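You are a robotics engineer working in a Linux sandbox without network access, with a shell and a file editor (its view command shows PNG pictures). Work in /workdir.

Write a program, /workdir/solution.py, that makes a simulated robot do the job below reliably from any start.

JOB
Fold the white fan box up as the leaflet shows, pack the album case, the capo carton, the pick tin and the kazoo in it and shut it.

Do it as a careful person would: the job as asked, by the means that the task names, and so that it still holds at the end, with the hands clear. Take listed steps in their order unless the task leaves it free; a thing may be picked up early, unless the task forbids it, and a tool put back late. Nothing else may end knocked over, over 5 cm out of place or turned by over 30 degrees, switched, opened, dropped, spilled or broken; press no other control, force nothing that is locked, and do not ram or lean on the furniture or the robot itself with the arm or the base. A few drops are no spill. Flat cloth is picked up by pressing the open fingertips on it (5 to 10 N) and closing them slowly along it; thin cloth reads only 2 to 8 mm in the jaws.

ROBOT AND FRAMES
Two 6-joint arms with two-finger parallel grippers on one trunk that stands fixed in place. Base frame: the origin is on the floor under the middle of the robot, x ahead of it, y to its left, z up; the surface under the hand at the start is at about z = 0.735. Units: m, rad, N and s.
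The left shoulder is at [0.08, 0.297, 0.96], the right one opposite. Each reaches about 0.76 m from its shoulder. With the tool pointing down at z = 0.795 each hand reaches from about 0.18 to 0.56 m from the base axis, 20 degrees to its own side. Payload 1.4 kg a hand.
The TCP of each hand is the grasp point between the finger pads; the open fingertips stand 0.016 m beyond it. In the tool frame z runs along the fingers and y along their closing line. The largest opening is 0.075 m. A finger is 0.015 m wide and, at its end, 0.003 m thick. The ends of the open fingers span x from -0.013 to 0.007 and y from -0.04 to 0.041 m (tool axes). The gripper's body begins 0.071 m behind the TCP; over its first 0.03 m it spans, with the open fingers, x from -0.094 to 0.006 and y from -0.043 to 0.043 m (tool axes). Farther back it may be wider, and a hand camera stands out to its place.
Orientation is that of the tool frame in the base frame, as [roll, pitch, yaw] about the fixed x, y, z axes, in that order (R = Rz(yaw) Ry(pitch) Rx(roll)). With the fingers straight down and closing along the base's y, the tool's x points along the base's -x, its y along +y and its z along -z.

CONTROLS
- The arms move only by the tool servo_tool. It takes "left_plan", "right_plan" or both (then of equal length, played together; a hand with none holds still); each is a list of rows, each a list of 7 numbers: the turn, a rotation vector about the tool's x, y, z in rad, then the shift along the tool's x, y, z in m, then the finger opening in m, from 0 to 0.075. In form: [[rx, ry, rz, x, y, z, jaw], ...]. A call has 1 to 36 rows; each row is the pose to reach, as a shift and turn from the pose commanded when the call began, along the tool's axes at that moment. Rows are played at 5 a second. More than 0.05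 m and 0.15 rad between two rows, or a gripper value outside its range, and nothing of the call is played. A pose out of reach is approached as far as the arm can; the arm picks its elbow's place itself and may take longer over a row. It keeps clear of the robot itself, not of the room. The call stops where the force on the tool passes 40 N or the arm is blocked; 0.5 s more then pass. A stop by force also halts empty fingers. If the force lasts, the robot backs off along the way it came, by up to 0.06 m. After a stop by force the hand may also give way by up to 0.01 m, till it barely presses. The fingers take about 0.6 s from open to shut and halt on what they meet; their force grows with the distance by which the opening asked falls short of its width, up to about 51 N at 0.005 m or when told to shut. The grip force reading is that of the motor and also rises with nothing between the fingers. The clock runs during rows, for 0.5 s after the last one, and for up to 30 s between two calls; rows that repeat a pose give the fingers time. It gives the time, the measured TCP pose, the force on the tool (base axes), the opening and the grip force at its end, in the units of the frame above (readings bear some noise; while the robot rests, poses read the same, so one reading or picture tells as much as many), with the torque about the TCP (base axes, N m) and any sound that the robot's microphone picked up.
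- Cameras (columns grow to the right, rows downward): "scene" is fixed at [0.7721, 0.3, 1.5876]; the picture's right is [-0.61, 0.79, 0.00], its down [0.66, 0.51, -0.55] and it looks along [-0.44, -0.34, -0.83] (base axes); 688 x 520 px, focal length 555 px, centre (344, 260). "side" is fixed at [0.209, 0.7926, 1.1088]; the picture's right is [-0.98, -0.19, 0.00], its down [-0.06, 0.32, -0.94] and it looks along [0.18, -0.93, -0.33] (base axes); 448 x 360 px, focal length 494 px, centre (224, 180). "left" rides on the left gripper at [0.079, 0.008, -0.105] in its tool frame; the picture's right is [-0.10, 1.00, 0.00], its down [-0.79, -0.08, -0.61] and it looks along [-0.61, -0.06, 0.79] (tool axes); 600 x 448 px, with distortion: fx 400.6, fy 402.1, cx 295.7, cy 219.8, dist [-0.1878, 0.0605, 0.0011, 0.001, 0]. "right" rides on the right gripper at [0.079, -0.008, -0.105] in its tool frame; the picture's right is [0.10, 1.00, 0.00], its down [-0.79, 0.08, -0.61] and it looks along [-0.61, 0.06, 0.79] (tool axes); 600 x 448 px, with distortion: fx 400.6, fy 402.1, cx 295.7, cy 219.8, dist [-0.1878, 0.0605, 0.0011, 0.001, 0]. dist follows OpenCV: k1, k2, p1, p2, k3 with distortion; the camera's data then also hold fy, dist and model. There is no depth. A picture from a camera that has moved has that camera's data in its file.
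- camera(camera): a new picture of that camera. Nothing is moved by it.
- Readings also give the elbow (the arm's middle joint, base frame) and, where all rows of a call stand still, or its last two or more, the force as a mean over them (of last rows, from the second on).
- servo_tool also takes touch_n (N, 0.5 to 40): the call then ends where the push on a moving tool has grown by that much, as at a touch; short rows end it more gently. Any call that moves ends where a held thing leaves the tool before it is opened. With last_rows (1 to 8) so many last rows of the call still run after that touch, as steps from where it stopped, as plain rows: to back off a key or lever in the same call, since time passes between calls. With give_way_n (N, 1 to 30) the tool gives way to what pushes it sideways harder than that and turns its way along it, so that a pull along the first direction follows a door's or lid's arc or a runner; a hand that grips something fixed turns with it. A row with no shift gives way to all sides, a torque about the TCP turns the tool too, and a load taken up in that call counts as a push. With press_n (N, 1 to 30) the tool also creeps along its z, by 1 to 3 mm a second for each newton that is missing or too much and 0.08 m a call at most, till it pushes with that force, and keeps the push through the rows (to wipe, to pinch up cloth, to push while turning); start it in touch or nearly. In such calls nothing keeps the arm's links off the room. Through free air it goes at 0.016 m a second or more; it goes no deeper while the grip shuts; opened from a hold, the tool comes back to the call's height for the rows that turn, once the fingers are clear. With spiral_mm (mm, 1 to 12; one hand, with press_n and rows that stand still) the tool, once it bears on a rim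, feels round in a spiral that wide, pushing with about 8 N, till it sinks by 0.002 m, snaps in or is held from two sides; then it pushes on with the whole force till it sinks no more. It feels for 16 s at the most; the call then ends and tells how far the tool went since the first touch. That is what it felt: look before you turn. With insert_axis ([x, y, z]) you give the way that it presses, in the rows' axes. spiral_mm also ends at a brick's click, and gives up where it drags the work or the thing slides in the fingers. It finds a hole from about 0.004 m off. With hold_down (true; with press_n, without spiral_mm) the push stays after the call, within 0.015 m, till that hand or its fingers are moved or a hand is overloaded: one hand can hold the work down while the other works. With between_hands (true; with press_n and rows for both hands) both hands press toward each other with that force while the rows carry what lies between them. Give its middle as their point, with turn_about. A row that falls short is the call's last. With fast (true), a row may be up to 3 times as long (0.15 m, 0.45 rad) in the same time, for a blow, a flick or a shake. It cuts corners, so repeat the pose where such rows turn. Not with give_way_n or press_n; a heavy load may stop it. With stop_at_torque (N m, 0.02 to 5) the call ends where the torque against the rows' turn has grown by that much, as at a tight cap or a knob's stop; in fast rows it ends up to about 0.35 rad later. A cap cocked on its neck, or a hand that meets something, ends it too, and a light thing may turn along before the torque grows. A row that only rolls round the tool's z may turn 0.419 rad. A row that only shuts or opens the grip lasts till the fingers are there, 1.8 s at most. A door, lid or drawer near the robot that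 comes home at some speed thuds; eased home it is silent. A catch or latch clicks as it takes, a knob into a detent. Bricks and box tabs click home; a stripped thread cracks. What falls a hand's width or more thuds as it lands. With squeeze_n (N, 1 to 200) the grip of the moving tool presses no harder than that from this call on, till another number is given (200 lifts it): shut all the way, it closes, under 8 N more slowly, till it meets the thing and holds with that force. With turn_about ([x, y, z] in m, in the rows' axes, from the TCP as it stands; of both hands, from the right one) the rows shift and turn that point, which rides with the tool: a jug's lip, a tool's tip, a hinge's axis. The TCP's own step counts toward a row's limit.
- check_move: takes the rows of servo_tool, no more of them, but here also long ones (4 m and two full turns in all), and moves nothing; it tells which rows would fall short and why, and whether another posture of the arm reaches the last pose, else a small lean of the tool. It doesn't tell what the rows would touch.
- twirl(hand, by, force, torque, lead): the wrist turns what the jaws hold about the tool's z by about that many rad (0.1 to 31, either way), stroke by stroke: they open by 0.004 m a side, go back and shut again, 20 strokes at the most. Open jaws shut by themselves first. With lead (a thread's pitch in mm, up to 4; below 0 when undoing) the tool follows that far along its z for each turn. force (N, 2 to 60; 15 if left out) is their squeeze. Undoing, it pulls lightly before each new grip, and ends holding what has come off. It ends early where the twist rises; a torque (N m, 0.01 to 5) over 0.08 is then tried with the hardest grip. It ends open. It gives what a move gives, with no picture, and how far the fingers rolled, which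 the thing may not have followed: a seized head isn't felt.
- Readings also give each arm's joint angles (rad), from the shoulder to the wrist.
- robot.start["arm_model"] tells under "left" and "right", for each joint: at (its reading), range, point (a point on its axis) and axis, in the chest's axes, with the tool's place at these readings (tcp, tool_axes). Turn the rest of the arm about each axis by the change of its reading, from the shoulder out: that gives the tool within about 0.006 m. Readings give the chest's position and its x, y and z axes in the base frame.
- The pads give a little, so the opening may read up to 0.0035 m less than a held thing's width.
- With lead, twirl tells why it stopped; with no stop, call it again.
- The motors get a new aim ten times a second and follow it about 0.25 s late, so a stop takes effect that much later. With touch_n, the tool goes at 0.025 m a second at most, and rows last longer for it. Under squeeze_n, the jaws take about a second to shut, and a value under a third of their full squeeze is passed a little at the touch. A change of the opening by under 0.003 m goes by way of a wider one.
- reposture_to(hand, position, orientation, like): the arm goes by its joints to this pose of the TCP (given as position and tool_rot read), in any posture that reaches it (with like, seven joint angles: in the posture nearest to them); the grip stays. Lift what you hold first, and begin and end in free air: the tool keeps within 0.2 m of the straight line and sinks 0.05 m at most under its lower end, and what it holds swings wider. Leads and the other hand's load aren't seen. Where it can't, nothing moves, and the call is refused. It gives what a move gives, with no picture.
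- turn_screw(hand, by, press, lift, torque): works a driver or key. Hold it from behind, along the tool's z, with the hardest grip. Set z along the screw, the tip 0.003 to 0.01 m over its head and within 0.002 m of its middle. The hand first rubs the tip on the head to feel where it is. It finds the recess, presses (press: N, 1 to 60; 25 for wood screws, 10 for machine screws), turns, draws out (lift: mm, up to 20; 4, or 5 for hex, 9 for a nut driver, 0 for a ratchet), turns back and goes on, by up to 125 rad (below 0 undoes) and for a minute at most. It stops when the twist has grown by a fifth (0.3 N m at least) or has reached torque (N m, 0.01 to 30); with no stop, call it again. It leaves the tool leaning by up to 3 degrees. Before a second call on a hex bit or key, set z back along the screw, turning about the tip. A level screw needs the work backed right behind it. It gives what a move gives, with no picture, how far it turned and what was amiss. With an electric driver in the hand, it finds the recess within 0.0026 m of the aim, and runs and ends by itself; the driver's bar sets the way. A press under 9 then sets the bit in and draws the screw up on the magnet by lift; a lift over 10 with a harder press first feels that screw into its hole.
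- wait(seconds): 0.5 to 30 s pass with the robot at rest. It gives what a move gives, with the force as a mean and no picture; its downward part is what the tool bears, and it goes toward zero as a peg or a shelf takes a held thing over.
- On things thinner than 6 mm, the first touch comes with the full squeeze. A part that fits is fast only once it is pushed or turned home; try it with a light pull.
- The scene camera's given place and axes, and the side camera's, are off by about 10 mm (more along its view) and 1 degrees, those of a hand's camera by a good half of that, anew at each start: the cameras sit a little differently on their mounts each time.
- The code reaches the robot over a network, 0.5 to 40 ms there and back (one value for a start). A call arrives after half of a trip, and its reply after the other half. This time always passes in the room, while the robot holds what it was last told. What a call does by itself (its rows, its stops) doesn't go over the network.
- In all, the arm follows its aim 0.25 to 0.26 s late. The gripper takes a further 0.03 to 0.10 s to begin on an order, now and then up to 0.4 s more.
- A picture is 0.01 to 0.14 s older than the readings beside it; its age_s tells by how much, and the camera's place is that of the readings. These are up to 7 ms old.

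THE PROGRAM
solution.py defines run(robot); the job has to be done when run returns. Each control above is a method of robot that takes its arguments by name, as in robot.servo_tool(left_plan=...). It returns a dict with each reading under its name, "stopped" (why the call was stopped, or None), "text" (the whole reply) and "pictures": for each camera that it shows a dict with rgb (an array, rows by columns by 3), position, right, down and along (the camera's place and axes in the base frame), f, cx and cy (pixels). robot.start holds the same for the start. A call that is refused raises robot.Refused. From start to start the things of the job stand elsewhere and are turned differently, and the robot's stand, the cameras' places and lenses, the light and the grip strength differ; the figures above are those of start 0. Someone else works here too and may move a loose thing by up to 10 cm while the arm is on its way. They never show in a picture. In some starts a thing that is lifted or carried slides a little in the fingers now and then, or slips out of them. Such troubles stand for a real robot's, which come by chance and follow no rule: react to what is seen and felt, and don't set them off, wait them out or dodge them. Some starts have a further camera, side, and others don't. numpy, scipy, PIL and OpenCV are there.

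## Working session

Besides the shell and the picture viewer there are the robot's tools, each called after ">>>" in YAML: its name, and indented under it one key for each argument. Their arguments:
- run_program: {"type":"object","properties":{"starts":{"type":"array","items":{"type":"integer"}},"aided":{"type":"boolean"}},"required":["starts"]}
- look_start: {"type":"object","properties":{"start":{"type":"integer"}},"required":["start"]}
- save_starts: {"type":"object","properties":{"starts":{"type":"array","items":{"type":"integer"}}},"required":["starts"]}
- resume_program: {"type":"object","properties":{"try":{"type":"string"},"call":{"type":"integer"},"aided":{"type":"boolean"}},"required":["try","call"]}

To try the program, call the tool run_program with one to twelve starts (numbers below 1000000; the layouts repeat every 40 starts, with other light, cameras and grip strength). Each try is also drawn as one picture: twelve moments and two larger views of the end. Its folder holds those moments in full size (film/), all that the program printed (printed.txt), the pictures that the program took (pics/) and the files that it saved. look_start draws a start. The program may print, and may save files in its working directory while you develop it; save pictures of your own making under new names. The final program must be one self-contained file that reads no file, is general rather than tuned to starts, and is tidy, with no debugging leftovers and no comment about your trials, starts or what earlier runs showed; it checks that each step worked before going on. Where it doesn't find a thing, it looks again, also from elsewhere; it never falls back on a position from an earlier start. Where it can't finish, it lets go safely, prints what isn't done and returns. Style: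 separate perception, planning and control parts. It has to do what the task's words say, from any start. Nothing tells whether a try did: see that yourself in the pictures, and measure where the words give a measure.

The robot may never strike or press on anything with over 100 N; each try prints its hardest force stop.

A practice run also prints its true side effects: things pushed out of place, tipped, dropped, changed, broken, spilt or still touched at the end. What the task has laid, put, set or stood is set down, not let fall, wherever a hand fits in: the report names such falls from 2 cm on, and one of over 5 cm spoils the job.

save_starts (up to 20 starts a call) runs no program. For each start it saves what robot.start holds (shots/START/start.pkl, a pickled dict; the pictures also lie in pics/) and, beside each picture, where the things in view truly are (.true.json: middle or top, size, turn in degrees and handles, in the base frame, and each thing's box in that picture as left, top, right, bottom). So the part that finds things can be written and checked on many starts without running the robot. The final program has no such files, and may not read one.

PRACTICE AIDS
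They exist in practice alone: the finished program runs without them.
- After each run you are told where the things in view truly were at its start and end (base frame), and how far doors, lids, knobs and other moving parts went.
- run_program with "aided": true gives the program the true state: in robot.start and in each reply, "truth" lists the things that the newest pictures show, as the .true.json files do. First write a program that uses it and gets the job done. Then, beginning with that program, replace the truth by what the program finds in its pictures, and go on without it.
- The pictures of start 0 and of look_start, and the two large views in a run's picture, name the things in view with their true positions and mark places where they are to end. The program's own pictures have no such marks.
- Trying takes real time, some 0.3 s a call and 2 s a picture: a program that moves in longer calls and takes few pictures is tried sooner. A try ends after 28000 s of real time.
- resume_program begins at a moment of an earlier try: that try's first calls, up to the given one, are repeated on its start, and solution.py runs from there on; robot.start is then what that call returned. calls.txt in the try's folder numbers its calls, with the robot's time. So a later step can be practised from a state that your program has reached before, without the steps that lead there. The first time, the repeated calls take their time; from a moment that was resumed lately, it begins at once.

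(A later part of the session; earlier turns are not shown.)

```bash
            self.rig.reposture(hand, pose(DOWN, (290, y, 1020)))
            view = self.rig.view(hand)
            self.rig.reposture(hand, PARKED[hand])
            yield view

    def find_box(self, spans):
        for view in self.search_views():
            self.tracker.note_posture(view)
            if self.tracker.search(view, spans, self.doubts):
                self.doubts = ()
                return view
        raise Unfinished("the box can't be found")

    def map_room(self, views):
        board, _ = max((search_board(self.tracker.belief, view) for view in views), key=lambda found: found[1])
        self.planner.room = Room(self.tracker.belief, views, board)

    def survey(self):
        """Finds the flat blank, uses it as a gauge for the arms and cameras, and maps the table."""
        for hand in HANDS:
            self.rig.reposture(hand, PARKED[hand])
        for _ in range(3):
            self.tracker.belief = first_belief()
            self.tracker.belief.reset("box", WHOLE_TABLE[0], 200)
            self.map_room([self.find_box(WHOLE_TABLE[1])])
            seen = {hand: sum(self.survey_view(hand, style) for style in styles) for hand, styles in SURVEY.items()}
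            self.go_to({"left": Way(pose(DOWN, (300, 190, 1000)), jaw=WIDEST)})
            overview = self.rig.view("left")
            self.go_to({})
            views = [self.rig.view(camera) for camera in self.fixed_cameras]
            if min(seen.values()) >= 2 and self.tracker.correct(views[:1]):
                self.tracker.correct(views[1:] + [overview])
                self.map_room([views[0], overview])
                return
        raise Unfinished("the blank can't be measured")

    def survey_view(self, hand, style):
        worth, parts = self.choose(looking_task(hand, *style, {}))
        if worth < 0:
            return False
        self.hover(parts)
        view = self.rig.view(hand)
        self.tracker.fit_fingers(view)
        return self.tracker.correct([view])

    # ---- Sliding the box

    def pinch(self, pincher):
        """Takes a standing panel between the fingers."""
        self.do((pincher, pincher.take()), squeeze=FULL_SQUEEZE)
        self.tracker.unsettle(3, 1)
        self.tracker.belief.loosen(pincher.name, 3)
        if not self.await_grip(pincher, 15) or not 0.8 < self.rig.width(pincher.hand) < 5:
            self.failed.append(pincher)
            raise Interrupted(f"the {pincher.name} isn't between the fingers")

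    def grip_on_box(self, part):
        return inverse(self.rig.measured(part.hand)) @ self.tracker.box

    def follow(self, part, grip):
        """Moves the believed box along with the hand that holds it."""
        self.tracker.belief["box"][:] = place_of(self.rig.measured(part.hand) @ grip)

    def carry(self, goal):
        """Slides the box toward a place."""
        part, places = self.planner.plan_carry(goal, self.tracker.folds, self.extra_cost)
        if part is None:
            raise Unfinished("no hand can slide the box")
        self.hover([part])
        if not self.look(part.hand) or length(self.tracker.belief["box"] - places[0]) > 15:
            return
        if isinstance(part, Pincher):
            self.pinch(part)
        else:
            self.do((part, part.press()))
        grip, start = self.grip_on_box(part), self.tracker.belief["box"].copy()
        tool = inverse(self.tracker.box) @ self.rig.aimed(part.hand).tool
        pushes = None if isinstance(part, Pincher) else [(part.force * (0.45 * unit((goal - start) * [1, 1, 0]) - Z), TIP_Z * Z)]
        slide = [Way(on_table(place) @ tool, pushes, stride=18) for place in np.linspace(start, places[-1], 5)[1:]]
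        try:
            self.rig.move({part.hand: slide + [Way(rows=2)]})
        finally:
            self.follow(part, grip)
            slip = 3 if isinstance(part, Pincher) else 5 + 0.15 * length(places[-1] - start)
            self.tracker.unsettle(slip, slip / 2.5)
        self.do((part, part.let_go()))
        self.look(part.hand)

    def make_room(self, stage, tasks):
        """Slides the box until the hands can do the tasks that are left of a stage."""
        names = list(self.planner.stages)
        later = [self.planner.stages[name] for name in names[names.index(stage) + 1:][:5]]
        for attempt in range(5):
            worth = self.planner.rate(tasks, self.tracker.belief["box"])
            if worth > 9 - 2 * attempt:
                return
            best, goal = self.planner.best_place(tasks, later, self.tracker.folds)
            if worth > max(best - 3, 1):
                return
            self.carry(goal)
E
cat > src/m_job.py <<'E'
from l_worker import *
# ======================================================================================================================
# Skills: folding
# ======================================================================================================================

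STANDING = {"wall": 66, "wing": 83, "flap": 56}


class BoxFolder(Worker):
    def angle(self, name):
        return self.tracker.folds[name]

    def lift(self, task, name):
        """Raises a flat or nearly flat panel by some degrees."""
        lifter, = self.get_ready(task)
        angle = self.angle(name)
        self.foresee({name: (angle + 12, 4)}, {name: (angle, 2)}, {name: (angle + 24, 5)}, shift=5)
        if angle < 5:
            lifter = self.lift_flat(lifter)
        else:
            squeeze, press, pull = lifter.loads(angle)
            self.do((lifter, lifter.take_raised_edge(angle, press, pull)), squeeze=squeeze)
            self.await_grip(lifter, 3)
            self.do((lifter, lifter.further_swing(angle) + [Way(rows=12)]))
        self.do((lifter, lifter.let_go()), squeeze=FULL_SQUEEZE)
        self.look(lifter.hand)
        return self.angle(name) > angle + 4

    def felt_x(self, part, contact):
        return part.stance.locate(inverse(self.tracker.box) @ self.rig.measured(part.hand), contact)[0]

    def lift_flat(self, lifter):
        outer = lifter.outer(lifter.opening)
        self.do((lifter, lifter.touch_edge()), squeeze=FULL_SQUEEZE)
        for by in (5, 10, 15):
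            if self.felt_x(lifter, outer) > lifter.reach - 1.5:
                self.do((lifter, lifter.nudge_edge(by)))
        self.do((lifter, lifter.take_flat_edge(self.felt_x(lifter, outer))), squeeze=lifter.SQUEEZE)
        width = self.rig.width(lifter.hand)
        if self.await_grip(lifter, lifter.SQUEEZE - 5) and width > lifter.reach:
            width = self.rig.width(lifter.hand)
            lifter = lifter.moved(self.felt_x(lifter, lifter.outer(width)) - lifter.reach)
            self.do((lifter, lifter.first_swing(width) + [Way(rows=12)]))
        return lifter

    def bend(self, task, name):
        """Bends a raised panel over so far that it stays up."""
        bender, = self.get_ready(task)
        angle, is_wall = self.angle(name), "wall" in name
        self.foresee({name: (77 if is_wall else 65, 6)}, {name: (angle, 3)}, {name: (52, 7)})
        self.do((bender, bender.take_raised_edge(angle, 11, 1) + bender.stand_up(angle)), squeeze=8)
        self.do((bender, bender.pinch()), squeeze=30)
        self.await_grip(bender, 15)
        self.do((bender, bender.bend()), squeeze=40)
        self.rig.wait(10 if is_wall else 2)
        self.do((bender, bender.let_go()), squeeze=FULL_SQUEEZE)
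        self.look(bender.hand)
        return self.angle(name) > angle + 4

    def overfold(self, task, name):
        folder, = self.get_ready(task)
        angle = self.angle(name)
        self.foresee({name: (90, 6)}, {name: (angle, 3)}, {name: (112, 8)})
        self.do((folder, folder.close_in()), squeeze=9)
        if self.await_grip(folder, 6) and self.rig.width(folder.hand) > 35:
            width = self.rig.arms[folder.hand].jaw = self.rig.width(folder.hand)
            folder = folder.moved(self.felt_x(folder, folder.outer(width)) - 1.5)
            self.do((folder, folder.fold_over(1.5 - width)), squeeze=FULL_SQUEEZE)
            self.rig.wait(6)
        self.do((folder, folder.let_go()), squeeze=FULL_SQUEEZE)
        self.look(folder.hand)
        return self.angle(name) > angle + 4

    def stand_panel_up(self, name):
        """One move toward a standing side wall, wing or flap. Tells whether it stands."""
        tasks, angle = self.planner.stages[name], self.angle(name)
        phase = 0 if angle < 30 else 1 if angle < 55 or "wing" not in name else 2
        self.make_room(name, tasks[phase:])
        (self.lift, self.bend, self.overfold)[phase](tasks[phase], name)
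        return self.angle(name) > STANDING[name.split()[-1]]

    def fold_ear(self, name):
        self.make_room(name, self.planner.stages[name])
        sweeper, holder = self.get_ready(self.planner.stages[name][0])
        angle, wall = self.angle(name), PANELS[name].parent
        behind = sweeper.get_behind(angle, self.angle(wall))
        self.foresee({name: (83, 6), wall: (self.angle(wall) - 3, 5)}, *({name: (a, 9)} for a in (angle, 30, 57, 105)))
        self.do((holder, holder.press()), (sweeper, behind[:1]))
        self.do((sweeper, behind + sweeper.sweep(angle)))
        self.rig.wait(7)
        self.do((sweeper, sweeper.let_go()))
        self.do((holder, holder.let_go()))
        self.look(sweeper.hand, holder.hand)
        if self.angle(name) < 74:
            self.failed.append(sweeper)
        return self.angle(name) >= 74

    def hold_near_wall(self, holder):
        """Returns the holder for the wall as it stands, and its pose in the box frame."""
        holder = holder.for_folds(self.tracker.folds)
        self.pinch(holder)
        return holder, inverse(self.tracker.box) @ self.rig.aimed(holder.hand).tool

    def raise_front_wall(self, stage):
        self.make_room(stage, self.planner.stages[stage])
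        scooper, holder = self.get_ready(self.planner.stages[stage][0])
        holder, held = self.hold_near_wall(holder)
        grip = self.grip_on_box(holder)
        self.foresee({"front wall": (45, 7), "wall top": (2, 2), "inner wall": (2, 2)},
                     {"front wall": (0, 3)}, {"front wall": (22, 9)}, shift=6)
        self.do((holder, holder.roll(held)))
        self.do((scooper, scooper.reach_under()))
        self.do((holder, holder.press(held, 3, 6)), (scooper, [scooper.at_angle(18, rows=6)]))
        self.follow(holder, grip)
        self.do((scooper, scooper.raise_wall() + [Way(rows=15)]))
        self.follow(holder, grip)
        self.do((scooper, scooper.let_go()))
        self.do((holder, holder.let_go()))
        self.look(scooper.hand, holder.hand)
        return self.angle("front wall") > 25

    def roll_inner_wall(self):
        roller, holder = self.get_ready(self.planner.stages["inner wall"][0])
        holder, held = self.hold_near_wall(holder)
        self.do((holder, holder.press(held, 93 - holder.angle, 5)))
        self.tracker.expect({"near wall": (90, 3)})
        self.tracker.unsettle(4, 1.5)
        if not self.look(roller.hand):
            return
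        grip, angle = self.grip_on_box(holder), self.angle("front wall")
        rolled = {"front wall": (92, 2), "wall top": (76, 5), "inner wall": (102, 5), "far wall": (87, 4), "near wall": (88, 2),
                  "far front ear": (88, 2), "near front ear": (88, 2)}
        self.foresee(rolled, *({"front wall": (front, 9), "wall top": (top, 12), "inner wall": (inner, 15), "far wall": (78, 5),
                                "near wall": (80, 5)} for front, top, inner in ((48, 3, 3), (55, 25, 30), (65, 30, 65))))
        roll = roller.roll()
        for ways in (roller.stand_up(angle), roll[:3], roll[3:] + [Way(rows=12)], roller.descend(), roller.close()):
            self.do((roller, ways))
            self.follow(holder, grip)
        self.do((roller, roller.let_go()))
        self.do((holder, replace_angle(holder, 89).let_go()))
        self.look(roller.hand, holder.hand)

    def lock_front(self, stage):
        """Rolls the inner wall in and presses its tabs into their slots, which is heard."""
        tasks = self.planner.stages[stage]
        self.make_room(stage, tasks)
        if self.angle("wall top") + self.angle("inner wall") < 160:
            self.roll_inner_wall()
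            return False
        presser, = self.get_ready(tasks[1])
        self.foresee({"wall top": (82, 2), "inner wall": (96, 2), "front wall": (92, 1)}, shift=2)
        self.rig.heard = ""
        self.do((presser, presser.press(23)))
        self.do((presser, presser.let_go()))
        return "click" in self.rig.heard

    def fold_back_wall(self, stage):
        self.make_room(stage, self.planner.stages[stage])
        tilter, holder = self.get_ready(self.planner.stages[stage][0])
        self.foresee({"base": (36, 5)}, {"base": (0, 2)}, {"base": (18, 7)}, shift=6)
        self.do((holder, holder.press()), (tilter, tilter.touch()))
        self.do((tilter, tilter.tilt()))
        self.rig.wait(6)
        self.do((tilter, tilter.let_go()))
        self.do((holder, [holder.at(2), Way(shifted(holder.at(75).tool, -80 * Y))]))
        self.look("scene", holder.hand)
        return self.angle("base") > 22

    def set_tray_down(self, stage):
        self.make_room(stage, self.planner.stages[stage])
        leveller, = self.get_ready(self.planner.stages[stage][0])
        angle = self.angle("base")
        self.foresee({"base": (0, 0.3), "back wall": (34, 5)}, {"base": (angle, 4), "back wall": (0, 0.3)}, shift=8)
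        self.do((leveller, leveller.push_down(angle)))
        self.look("scene", leveller.hand)
        return self.angle("base") < 5

    def shut_lid(self, stage):
        self.make_room(stage, self.planner.stages[stage])
        tucker, pusher = self.get_ready(self.planner.stages[stage][0])
        wall = self.angle("back wall")
        self.foresee({"back wall": (89, 2), "lid": (92, 2), "flap": (87, 2), "far wing": (90, 2), "near wing": (90, 2)},
                     *({"back wall": (back, 8), "lid": (lid, 10), "flap": (66, 8)} for back, lid in ((45, 5), (50, 45), (75, 75))))
        self.do((tucker, tucker.hold()), (pusher, [pusher.hover(wall), pusher.behind(wall, 35, stride=20)]))
        self.do((pusher, pusher.raise_lid(wall)), (tucker, tucker.brace()))
        self.do((tucker, tucker.stand_back()))
        self.do((pusher, [pusher.lower(55)]))
        for v, push in ((84, 2), (76, 5), (68, 5.5)):
            self.do((tucker, [tucker.before_flap(v, 88, (-push, -0.2 * push), rows=4)]),
                    (pusher, [pusher.lower(55, (0.8 * push, -3.5 - 0.3 * push))]))
        for lid, z, press in ((61, 80, 7), (67, 72, 8), (73, 68, 10), (79, 68, 12)):
            self.do((tucker, [tucker.before_flap(67, z, (-5.5, 0), rows=4)]), (pusher, [pusher.lower(lid, (4.5, -press))]))
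        self.do((tucker, tucker.withdraw()), (pusher, [pusher.lower(82, (0, -6))]))
        self.do((pusher, pusher.press_shut() + [Way(rows=12)]))
        self.do((pusher, [Way(pushes=[]), raised(pusher.press_shut()[0], 110)]))
        self.look("scene", pusher.hand)
        return self.angle("lid") > 85


def replace_angle(pincher, angle):
    return pincher.for_folds({pincher.name: angle})


# ======================================================================================================================
# The job
# ======================================================================================================================

class Job(BoxFolder):
    def __init__(self, robot):
        super().__init__(robot)
        self.steps = None

    def list_steps(self):
        walls = sorted(WALLS_UP, key=lambda name: -self.planner.rate(self.planner.stages[name], self.tracker.belief["box"]))
        self.planner.stages = {name: self.planner.stages[name] for name in (*walls, *self.planner.stages)}
        return ([(name, self.stand_panel_up, 12) for name in walls] + [(name, self.fold_ear, 5) for name in EARS]
                + [("front wall", self.raise_front_wall, 4), ("inner wall", self.lock_front, 8), ("back wall", self.fold_back_wall, 4)]
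                + [(name, self.stand_panel_up, 12) for name in ("near wing", "far wing", "flap")]
                + [("tray", self.set_tray_down, 4), ("lid", self.shut_lid, 3)])

    def insist(self, name, skill, tries):
        """Repeats a skill until it tells that its step is done."""
        for _ in range(tries):
            try:
                if skill(name):
                    return
            except Interrupted:
                self.back_off()
                self.look("scene", *HANDS)
        raise Unfinished(f"the step with the {name} didn't succeed")

    def work(self):
        if self.steps is None:
            self.survey()
            self.steps = self.list_steps()
        while self.steps:
            self.insist(*self.steps[0])
            del self.steps[0]
        self.go_to({})


def run(robot):
    job = Job(robot)
    try:
        job.work()
    except Unfinished as reason:
        print(f"Stopped: {reason}.")
E
cat > dev/harness.py <<'E'
"""development wrapper: logging, truth comparison, checkpoints"""
import sys,pickle,time,traceback,types,os,shutil,glob
import numpy as np
np.set_printoptions(precision=1,suppress=True,linewidth=200)
TN={'far wall':'left side','near wall':'right side','far front ear':'left front ear','far back ear':'left back ear','near front ear':'right front ear','near back ear':'right back ear','far wing':'left lid wing','near wing':'right lid wing','flap':'lid flap','front wall':'front wall','wall top':'wall top','inner wall':'inner wall','back wall':'back wall','lid':'lid'}
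SH={'far wall':'FS','near wall':'NS','far front ear':'ffe','far back ear':'fbe','near front ear':'nfe','near back ear':'nbe','far wing':'fw','near wing':'nw','flap':'F','front wall':'FW','wall top':'WT','inner wall':'IW','back wall':'BW','lid':'L','base':'T'}
def truth_state(th):
    b=th.get('white fan box')
    if not b: return None,{}
    yaw=(b['yaw'])%360-180; t=b.get('tilt',0); f={n:th['white fan box '+m]['now'] for n,m in TN.items() if 'now' in th.get('white fan box '+m,{})}
    f['base']=t if t>3 else 0
    if 'back wall' in f: f['back wall']-=f['base']
    back=81.5*(1-np.cos(np.radians(f['base'])))
    return np.array([b['centre'][0]*1e3-np.sin(np.radians(yaw))*back,b['centre'][1]*1e3+np.cos(np.radians(yaw))*back,yaw]),f
class Proxy:
    def __init__(s,robot): s.r=robot; s.start=robot.start; s.Refused=robot.Refused; s.n=0; s.th={}; s.calls=[]; s.note(robot.start)
    def note(s,r): s.th.update({t['name']:t for t in r.get('truth',[])}); s.now={t['name'] for t in r.get('truth',[])}
    def __getattr__(s,name):
        def call(**k):
            r=getattr(s.r,name)(**k); s.n+=1; s.note(r)
            fr=[f'{f.name}:{f.lineno}' for f in traceback.extract_stack()[:-1] if f.filename.endswith(('m_job.py','n_pack.py'))][-1:]
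            s.calls.append(dict(n=s.n,name=name,at=fr,r={a:b for a,b in r.items() if a not in('pictures','truth')},truth=truth_state(s.th),aim={h:s.job.rig.aimed(h).tool for h in('left','right')} if hasattr(s,'job') and 'job' in s.__dict__ else None,box=s.job.tracker.box if 'job' in s.__dict__ else None,belief=s.job.tracker.belief.mean.copy() if 'job' in s.__dict__ else None))
            for l in r.get('text','').split('\n'):
                if l.startswith(('stopped','heard')) or 'out of reach' in l: print(f'  [{s.n}]',fr,l[:150])
            return r
        return call
def launch(robot,resume=None,until=None,cheat=False,hook=None,verbose=0):
    os.makedirs('src',exist_ok=True)
    for f in glob.glob('/workdir/src/*.py'): shutil.copy(f,'src')
    sys.path.insert(0,os.path.abspath('src')); sys.dont_write_bytecode=True
    import m_job as J
    P=Proxy(robot); looks=[]
    if resume:
        st=pickle.load(open(resume,'rb')); P.start=dict(robot.start,**st['readings']); P.start['pictures']={c:None for c in st['cams']}; P.n=st['n']; P.th=st['th']
    job=J.Job(P); P.job=job
    if resume:
        job.tracker.__dict__.update(st['tracker']); job.rig.arms=st['arms']; job.planner.room=st['room']; job.planner.maps=st['maps'] if st.get('ver')==VER() else {}
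        job.list_steps_order=st['order']; job.planner.stages={n:job.planner.stages[n] for n in (*[o for o in st['order'] if o in job.planner.stages],*job.planner.stages)}
        keep=dict(job.planner.stages); al={s[0]:s for s in job.list_steps()}; job.planner.stages=keep; job.steps=[al[n] for n in al if n not in st['done']]
        for k,v in st.get('extra',{}).items(): setattr(job,k,v)
    done=list(st['done']) if resume else []
    T=job.tracker; correct=T.correct
    def logged(views,doubts=()):
        before=pickle.dumps(T.__dict__ and {k:v for k,v in T.__dict__.items() if not callable(v)}); ok=correct(views,doubts); tb,tf=truth_state(P.th)
        looks.append(dict(n=P.n,tracker=before,views=[(v.camera,v.src) for v in views],doubts=doubts,truth=(tb,tf),ok=ok,th=dict(P.th)))
        f=T.folds; last=logged.__dict__.setdefault('last',{}); ch=[n for n in f if abs(f[n]-last.get(n,0))>4 or (n in tf and abs(f[n]-tf[n])>4 and abs(f[n]-tf[n]-last.get('e'+n,0))>2)]
        for n in ch: last[n]=f[n]; last['e'+n]=f[n]-tf.get(n,f[n])
        e=T.belief['box']-tb if tb is not None else np.zeros(3); jump=np.abs(e-last.get('e',np.zeros(3)))*[1,1,2]; last['e']=e
        if ch or not ok or jump.max()>3 or verbose: print(f" [{P.n}] {'+'.join(v.camera[0]+v.camera[1]*(v.camera[0]=='s') for v in views)} {'' if ok else 'LOST '}box {T.belief['box'].round().astype(int)} e{e}",' '.join(f"{SH[n]}={f[n]:.0f}"+(f"/{tf[n]:.0f}" if n in tf else '') for n in ch))
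        if cheat and tb is not None:
            for n in tf:
                if abs(f[n]-tf[n])>9: T.belief.reset(n,tf[n],3); print('   cheat',n)
        return ok
    T.correct=logged
    def view(camera):
        pic=P.camera(camera=camera)['pictures'][camera]; v=J.View(camera,pic,job.rig.readings); import cv2
        v.src=({k:(cv2.imencode('.png',np.asarray(x))[1] if k=='rgb' else x) for k,x in pic.items()},{k:x for k,x in job.rig.readings.items() if k not in('pictures','truth')}); return v
    job.rig.view=view
    insist=job.insist
    def step(name,skill,tries):
        pickle.dump(dict(tracker={k:v for k,v in T.__dict__.items() if not callable(v)},arms=job.rig.arms,room=job.planner.room,maps=job.planner.maps,ver=VER(),order=list(job.planner.stages),done=list(done),n=P.n,th=P.th,cams=job.fixed_cameras,readings={k:x for k,x in job.rig.readings.items() if k not in('pictures','truth')},extra={k:getattr(job,k) for k in('goods',) if hasattr(job,k)}),open(name.replace(' ','_')+'.pkl','wb'))
        if name==until: raise SystemExit
        print(f'{name} @{P.n} t{job.rig.readings.get("time",0):.0f}')
        def tried(n):
            try: return skill(n)
            except J.Interrupted as e: print('  interrupted:',str(e)[:60]); raise
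        insist(name,tried,tries); done.append(name)
    job.insist=step
    carry=job.carry
    def carried(goal): print('  carry to',goal); carry(goal)
    job.carry=carried
    gr=job.get_ready
    def ready(task):
        parts=gr(task); d=' '.join(describe(p) for p in parts)
        if d!=ready.__dict__.get('d'): print('  ',d)
        ready.d=d; return parts
    job.get_ready=ready
    if hook: hook(job,J,P)
    try: job.work()
    except SystemExit: pass
    except Exception as e: print('EXC',repr(e),[f'{f.name}:{f.lineno}' for f in traceback.extract_tb(e.__traceback__)][2:])
    finally: pickle.dump(dict(looks=looks,calls=P.calls),open('log.pkl','wb')); print('end @',P.n)
def describe(p):
    s=f'{type(p).__name__}-{p.hand[0]}'
    if hasattr(p,'stance'): return s+f'(f{p.stance.facing} l{p.stance.lean:.0f})'
    a=p.axes; return s+'(y%.0f %.0f %.0f)'%(np.degrees(np.arctan2(-a[0,1],a[1,1])),*np.degrees(np.arcsin(a[:2,2])))
def VER():
    import hashlib; return hashlib.md5(b''.join(open(f'/workdir/src/{n}.py','rb').read() for n in('i_styles','j_planner'))).hexdigest()
E
cat > solution.py <<'E'
import sys; sys.path.insert(0,'/workdir/dev')
import harness
def run(robot): harness.launch(robot,until='front wall',cheat=True)
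E
cat > dev/dry2.py <<'E'
"""dry run: ideal robot, expectations come true"""
import sys,pickle,time,traceback; sys.path[:0]=['/workdir/src','/workdir/dev']
import m_job as J
from m_job import *
from harness import describe
np.set_printoptions(precision=0,suppress=True,linewidth=200)
rooms=pickle.load(open('/workdir/dev/rooms.pkl','rb'))
class Fake:
    Refused=ValueError
    def __init__(s,k):
        s.start=pickle.load(open(f'/workdir/shots/{k}/start.pkl','rb')); s.n=0; s.warn={}
    def reply(s):
        r=dict(stopped=None,text='heard: click',time=0); s.n+=1
        for h in HANDS:
            a=s.job.rig.arms[h]; M=Posture(h,a.joints).tool
            r.update({h+'_position':M[:3,3]/1000,h+'_tool_rot':Rotation.from_matrix(M[:3,:3]).as_euler('xyz'),h+'_width':s.width(h,a)/1000,h+'_grip_force':40})
        return r
    def width(s,h,a):
        f=[x.name for x in traceback.extract_stack()]
        return 67 if 'lift_flat' in f else 47 if 'overfold' in f else max(a.jaw,2.4)
    def servo_tool(s,**k):
        rig=s.job.rig; where=[x.name for x in traceback.extract_stack() if x.filename.endswith(('m_job.py','l_worker.py'))and x.name not in('do',)][-1]
        Q={}
        for h in HANDS:
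            if h+'_plan' in k:
                rows=np.array(k[h+'_plan']); assert len(rows)<=36 and np.isfinite(rows).all()
                M=np.array([s.cmd[h]@pose(rotation(r[:3]),r[3:6]*1000) for r in rows]); 
                for A,B in zip([s.cmd[h],*M],M): d,a=separation(A,B); assert d<50 and a<8.59,(d,a)
                s.cmd[h]=M[-1]; Q[h]=joints_for(h,M)
        n=len(next(iter(Q.values())))
        P={h:Posture(h,Q[h] if h in Q else np.tile(joints_for(h,s.cmd[h]),(n,1))) for h in HANDS}
        for key,v,lim in [('arms',arm_distance(P['left'],P['right']).min(),12)]+[(w+h[0],v,l) for h in Q for w,v,l in(('plate',plate_distance(P[h]).min(),8),('reach',reach_margin(Q[h]).min(),-4))]:
            if v<lim: s.warn[where+':'+key]=min(round(v),s.warn.get(where+':'+key,99))
        return s.reply()
    def wait(s,**k): return s.reply()
    def reposture_to(s,hand,position,orientation):
        M=pose(Rotation.from_euler('xyz',orientation).as_matrix(),np.array(position)*1000); s.__dict__.setdefault('cmd',{})[hand]=M; s.job.rig.arms[hand].joints=joints_for(hand,M); return s.reply()
def dry(k,verbose):
    F=Fake(k); job=Job(F); F.job=job; room,tr=rooms[k]; out=[]; t=time.time(); pics=[0]
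    def view(c): pics[0]+=1
    job.rig.view=view; job.tracker.correct=lambda v,d=():True; job.tracker.fit_fingers=lambda v:None
    def find(sp): job.tracker.belief.reset('box',tr,1)
    job.find_box=find
    def mr(v): job.planner.room=room
    job.map_room=mr
    carry=job.carry
    def carried(g): carry(g); out.append('>%.0f,%.0f,%.0f'%tuple(job.tracker.belief['box']))
    job.carry=carried; ins=job.insist
    def step(n,s,tr_): out.append('|'+''.join(w[0] for w in n.split())); ins(n,s,tr_)
    job.insist=step; gr=job.get_ready
    def ready(task):
        w,p=job.choose(task); d=' '.join(map(describe,p))+' %.0f'%w
        if (verbose or w<8) and d!=out[-1]: out.append(d)
        return gr(task)
    job.get_ready=ready
    if hasattr(J,'Goods'): import dry_goods; dry_goods.patch(job,J,k)
    try: job.work()
    except (Unfinished,Interrupted) as e: out.append('FAIL '+str(e))
    print(k,'e%.0f by%.0f'%(room.edge,room.board[1,3]),tr,' '.join(out),F.warn,'calls',F.n,'pics',pics[0],'t%.0f'%(time.time()-t),flush=True)
if __name__=='__main__':
    for k in sys.argv[2:]: dry(int(k),int(sys.argv[1]))
E
cd dev; export OMP_NUM_THREADS=1 OPENBLAS_NUM_THREADS=1; python dry2.py 1 0
```

```text
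0 e190 by259 [335. -64.   8.] |fw Lifter-r(f1 l0) 24 Lifter-r(f1 l0) 25 Bender-r(f1 l0) 25 |nw >395,-195,0 Lifter-r(f1 l0) 23 Lifter-r(f1 l0) 25 Bender-r(f1 l-10) 23 |nbe Sweeper-r(y-90 0 0) Presser-l(y-2 5 -35) 15 |fbe Sweeper-r(y-90 0 12) Presser-l(y-2 5 -35) 20 |ffe >420,-145,10 Sweeper-l(y-3 12 -24) Presser-r(y1 5 20) 19 |nfe Sweeper-r(y90 0 12) Presser-l(y-2 5 -35) 14 |fw Scooper-l(f-1 l18) WallHolder-r(f-1 l33) 24 |iw Roller-l(f-1 l18) WallHolder-r(f-1 l33) 24 TopPresser-l(f-1 l26) 23 |bw Tilter-l(f-1 l18) Presser-r(y5 14 33) 23 |nw Lifter-r(f-1 l-10) 20 Lifter-r(f-1 l-10) 21 Bender-r(f-1 l0) 25 Overfolder-r(f-1 l-10) 17 |fw Lifter-r(f-1 l20) 10 Lifter-r(f-1 l20) 12 Bender-r(f1 l-10) 20 Overfolder-r(f-1 l10) 12 |f Lifter-r(f1 l0) 21 Lifter-r(f1 l0) 23 Bender-r(f1 l10) 23 |t Leveller-l(f-1 l18) 23 |l Tucker-l(f-1 l18) LidPusher-r(f-1 l30) 21 {} calls 199 pics 85 t40
```

```bash
cd /workdir; cat solution.py; wc -l src/*.py dev/harness.py; cat dev/harness.py
```

```text
import sys; sys.path.insert(0,'/workdir/dev')
import harness
def run(robot): harness.launch(robot,until='front wall',cheat=True)
   153 src/a_geometry.py
   129 src/b_arm.py
   116 src/c_box.py
   444 src/e_vision.py
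   110 src/f_room.py
    94 src/g_tracker.py
   111 src/h_ways.py
   520 src/i_styles.py
   256 src/j_planner.py
   115 src/k_control.py
   239 src/l_worker.py
   247 src/m_job.py
    88 dev/harness.py
  2622 total
"""development wrapper: logging, truth comparison, checkpoints"""
import sys,pickle,time,traceback,types,os,shutil,glob
import numpy as np
np.set_printoptions(precision=1,suppress=True,linewidth=200)
TN={'far wall':'left side','near wall':'right side','far front ear':'left front ear','far back ear':'left back ear','near front ear':'right front ear','near back ear':'right back ear','far wing':'left lid wing','near wing':'right lid wing','flap':'lid flap','front wall':'front wall','wall top':'wall top','inner wall':'inner wall','back wall':'back wall','lid':'lid'}
SH={'far wall':'FS','near wall':'NS','far front ear':'ffe','far back ear':'fbe','near front ear':'nfe','near back ear':'nbe','far wing':'fw','near wing':'nw','flap':'F','front wall':'FW','wall top':'WT','inner wall':'IW','back wall':'BW','lid':'L','base':'T'}
def truth_state(th):
    b=th.get('white fan box')
    if not b: return None,{}
    yaw=(b['yaw'])%360-180; t=b.get('tilt',0); f={n:th['white fan box '+m]['now'] for n,m in TN.items() if 'now' in th.get('white fan box '+m,{})}
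    f['base']=t if t>3 else 0
    if 'back wall' in f: f['back wall']-=f['base']
    back=81.5*(1-np.cos(np.radians(f['base'])))
    return np.array([b['centre'][0]*1e3-np.sin(np.radians(yaw))*back,b['centre'][1]*1e3+np.cos(np.radians(yaw))*back,yaw]),f
class Proxy:
    def __init__(s,robot): s.r=robot; s.start=robot.start; s.Refused=robot.Refused; s.n=0; s.th={}; s.calls=[]; s.note(robot.start)
    def note(s,r): s.th.update({t['name']:t for t in r.get('truth',[])}); s.now={t['name'] for t in r.get('truth',[])}
    def __getattr__(s,name):
        def call(**k):
            r=getattr(s.r,name)(**k); s.n+=1; s.note(r)
            fr=[f'{f.name}:{f.lineno}' for f in traceback.extract_stack()[:-1] if f.filename.endswith(('m_job.py','n_pack.py'))][-1:]
            s.calls.append(dict(n=s.n,name=name,at=fr,r={a:b for a,b in r.items() if a not in('pictures','truth')},truth=truth_state(s.th),aim={h:s.job.rig.aimed(h).tool for h in('left','right')} if hasattr(s,'job') and 'job' in s.__dict__ else None,box=s.job.tracker.box if 'job' in s.__dict__ else None,belief=s.job.tracker.belief.mean.copy() if 'job' in s.__dict__ else None))
            for l in r.get('text','').split('\n'):
                if l.startswith(('stopped','heard')) or 'out of reach' in l: print(f'  [{s.n}]',fr,l[:150])
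            return r
        return call
def launch(robot,resume=None,until=None,cheat=False,hook=None,verbose=0):
    os.makedirs('src',exist_ok=True)
    for f in glob.glob('/workdir/src/*.py'): shutil.copy(f,'src')
    sys.path.insert(0,os.path.abspath('src')); sys.dont_write_bytecode=True
    import m_job as J
    P=Proxy(robot); looks=[]
    if resume:
        st=pickle.load(open(resume,'rb')); P.start=dict(robot.start,**st['readings']); P.start['pictures']={c:None for c in st['cams']}; P.n=st['n']; P.th=st['th']
    job=J.Job(P); P.job=job
    if resume:
        job.tracker.__dict__.update(st['tracker']); job.rig.arms=st['arms']; job.planner.room=st['room']; job.planner.maps=st['maps'] if st.get('ver')==VER() else {}
        job.list_steps_order=st['order']; job.planner.stages={n:job.planner.stages[n] for n in (*[o for o in st['order'] if o in job.planner.stages],*job.planner.stages)}
        keep=dict(job.planner.stages); al={s[0]:s for s in job.list_steps()}; job.planner.stages=keep; job.steps=[al[n] for n in al if n not in st['done']]
        for k,v in st.get('extra',{}).items(): setattr(job,k,v)
    done=list(st['done']) if resume else []
    T=job.tracker; correct=T.correct
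    def logged(views,doubts=()):
        before=pickle.dumps(T.__dict__ and {k:v for k,v in T.__dict__.items() if not callable(v)}); ok=correct(views,doubts); tb,tf=truth_state(P.th)
        looks.append(dict(n=P.n,tracker=before,views=[(v.camera,v.src) for v in views],doubts=doubts,truth=(tb,tf),ok=ok,th=dict(P.th)))
        f=T.folds; last=logged.__dict__.setdefault('last',{}); ch=[n for n in f if abs(f[n]-last.get(n,0))>4 or (n in tf and abs(f[n]-tf[n])>4 and abs(f[n]-tf[n]-last.get('e'+n,0))>2)]
        for n in ch: last[n]=f[n]; last['e'+n]=f[n]-tf.get(n,f[n])
        e=T.belief['box']-tb if tb is not None else np.zeros(3); jump=np.abs(e-last.get('e',np.zeros(3)))*[1,1,2]; last['e']=e
        if ch or not ok or jump.max()>3 or verbose: print(f" [{P.n}] {'+'.join(v.camera[0]+v.camera[1]*(v.camera[0]=='s') for v in views)} {'' if ok else 'LOST '}box {T.belief['box'].round().astype(int)} e{e}",' '.join(f"{SH[n]}={f[n]:.0f}"+(f"/{tf[n]:.0f}" if n in tf else '') for n in ch))
        if cheat and tb is not None:
            for n in tf:
                if abs(f[n]-tf[n])>9: T.belief.reset(n,tf[n],3); print('   cheat',n)
        return ok
    T.correct=logged
    def view(camera):
        pic=P.camera(camera=camera)['pictures'][camera]; v=J.View(camera,pic,job.rig.readings); import cv2
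        v.src=({k:(cv2.imencode('.png',np.asarray(x))[1] if k=='rgb' else x) for k,x in pic.items()},{k:x for k,x in job.rig.readings.items() if k not in('pictures','truth')}); return v
    job.rig.view=view
    insist=job.insist
    def step(name,skill,tries):
        pickle.dump(dict(tracker={k:v for k,v in T.__dict__.items() if not callable(v)},arms=job.rig.arms,room=job.planner.room,maps=job.planner.maps,ver=VER(),order=list(job.planner.stages),done=list(done),n=P.n,th=P.th,cams=job.fixed_cameras,readings={k:x for k,x in job.rig.readings.items() if k not in('pictures','truth')},extra={k:getattr(job,k) for k in('goods',) if hasattr(job,k)}),open(name.replace(' ','_')+'.pkl','wb'))
        if name==until: raise SystemExit
        print(f'{name} @{P.n} t{job.rig.readings.get("time",0):.0f}')
        def tried(n):
            try: return skill(n)
            except J.Interrupted as e: print('  interrupted:',str(e)[:60]); raise
        insist(name,tried,tries); done.append(name)
    job.insist=step
    carry=job.carry
    def carried(goal): print('  carry to',goal); carry(goal)
    job.carry=carried
    gr=job.get_ready
    def ready(task):
        parts=gr(task); d=' '.join(describe(p) for p in parts)
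        if d!=ready.__dict__.get('d'): print('  ',d)
        ready.d=d; return parts
    job.get_ready=ready
    if hook: hook(job,J,P)
    try: job.work()
    except SystemExit: pass
    except Exception as e: print('EXC',repr(e),[f'{f.name}:{f.lineno}' for f in traceback.extract_tb(e.__traceback__)][2:])
    finally: pickle.dump(dict(looks=looks,calls=P.calls),open('log.pkl','wb')); print('end @',P.n)
def describe(p):
    s=f'{type(p).__name__}-{p.hand[0]}'
    if hasattr(p,'stance'): return s+f'(f{p.stance.facing} l{p.stance.lean:.0f})'
    a=p.axes; return s+'(y%.0f %.0f %.0f)'%(np.degrees(np.arctan2(-a[0,1],a[1,1])),*np.degrees(np.arcsin(a[:2,2])))
def VER():
    import hashlib; return hashlib.md5(b''.join(open(f'/workdir/src/{n}.py','rb').read() for n in('i_styles','j_planner'))).hexdigest()
```

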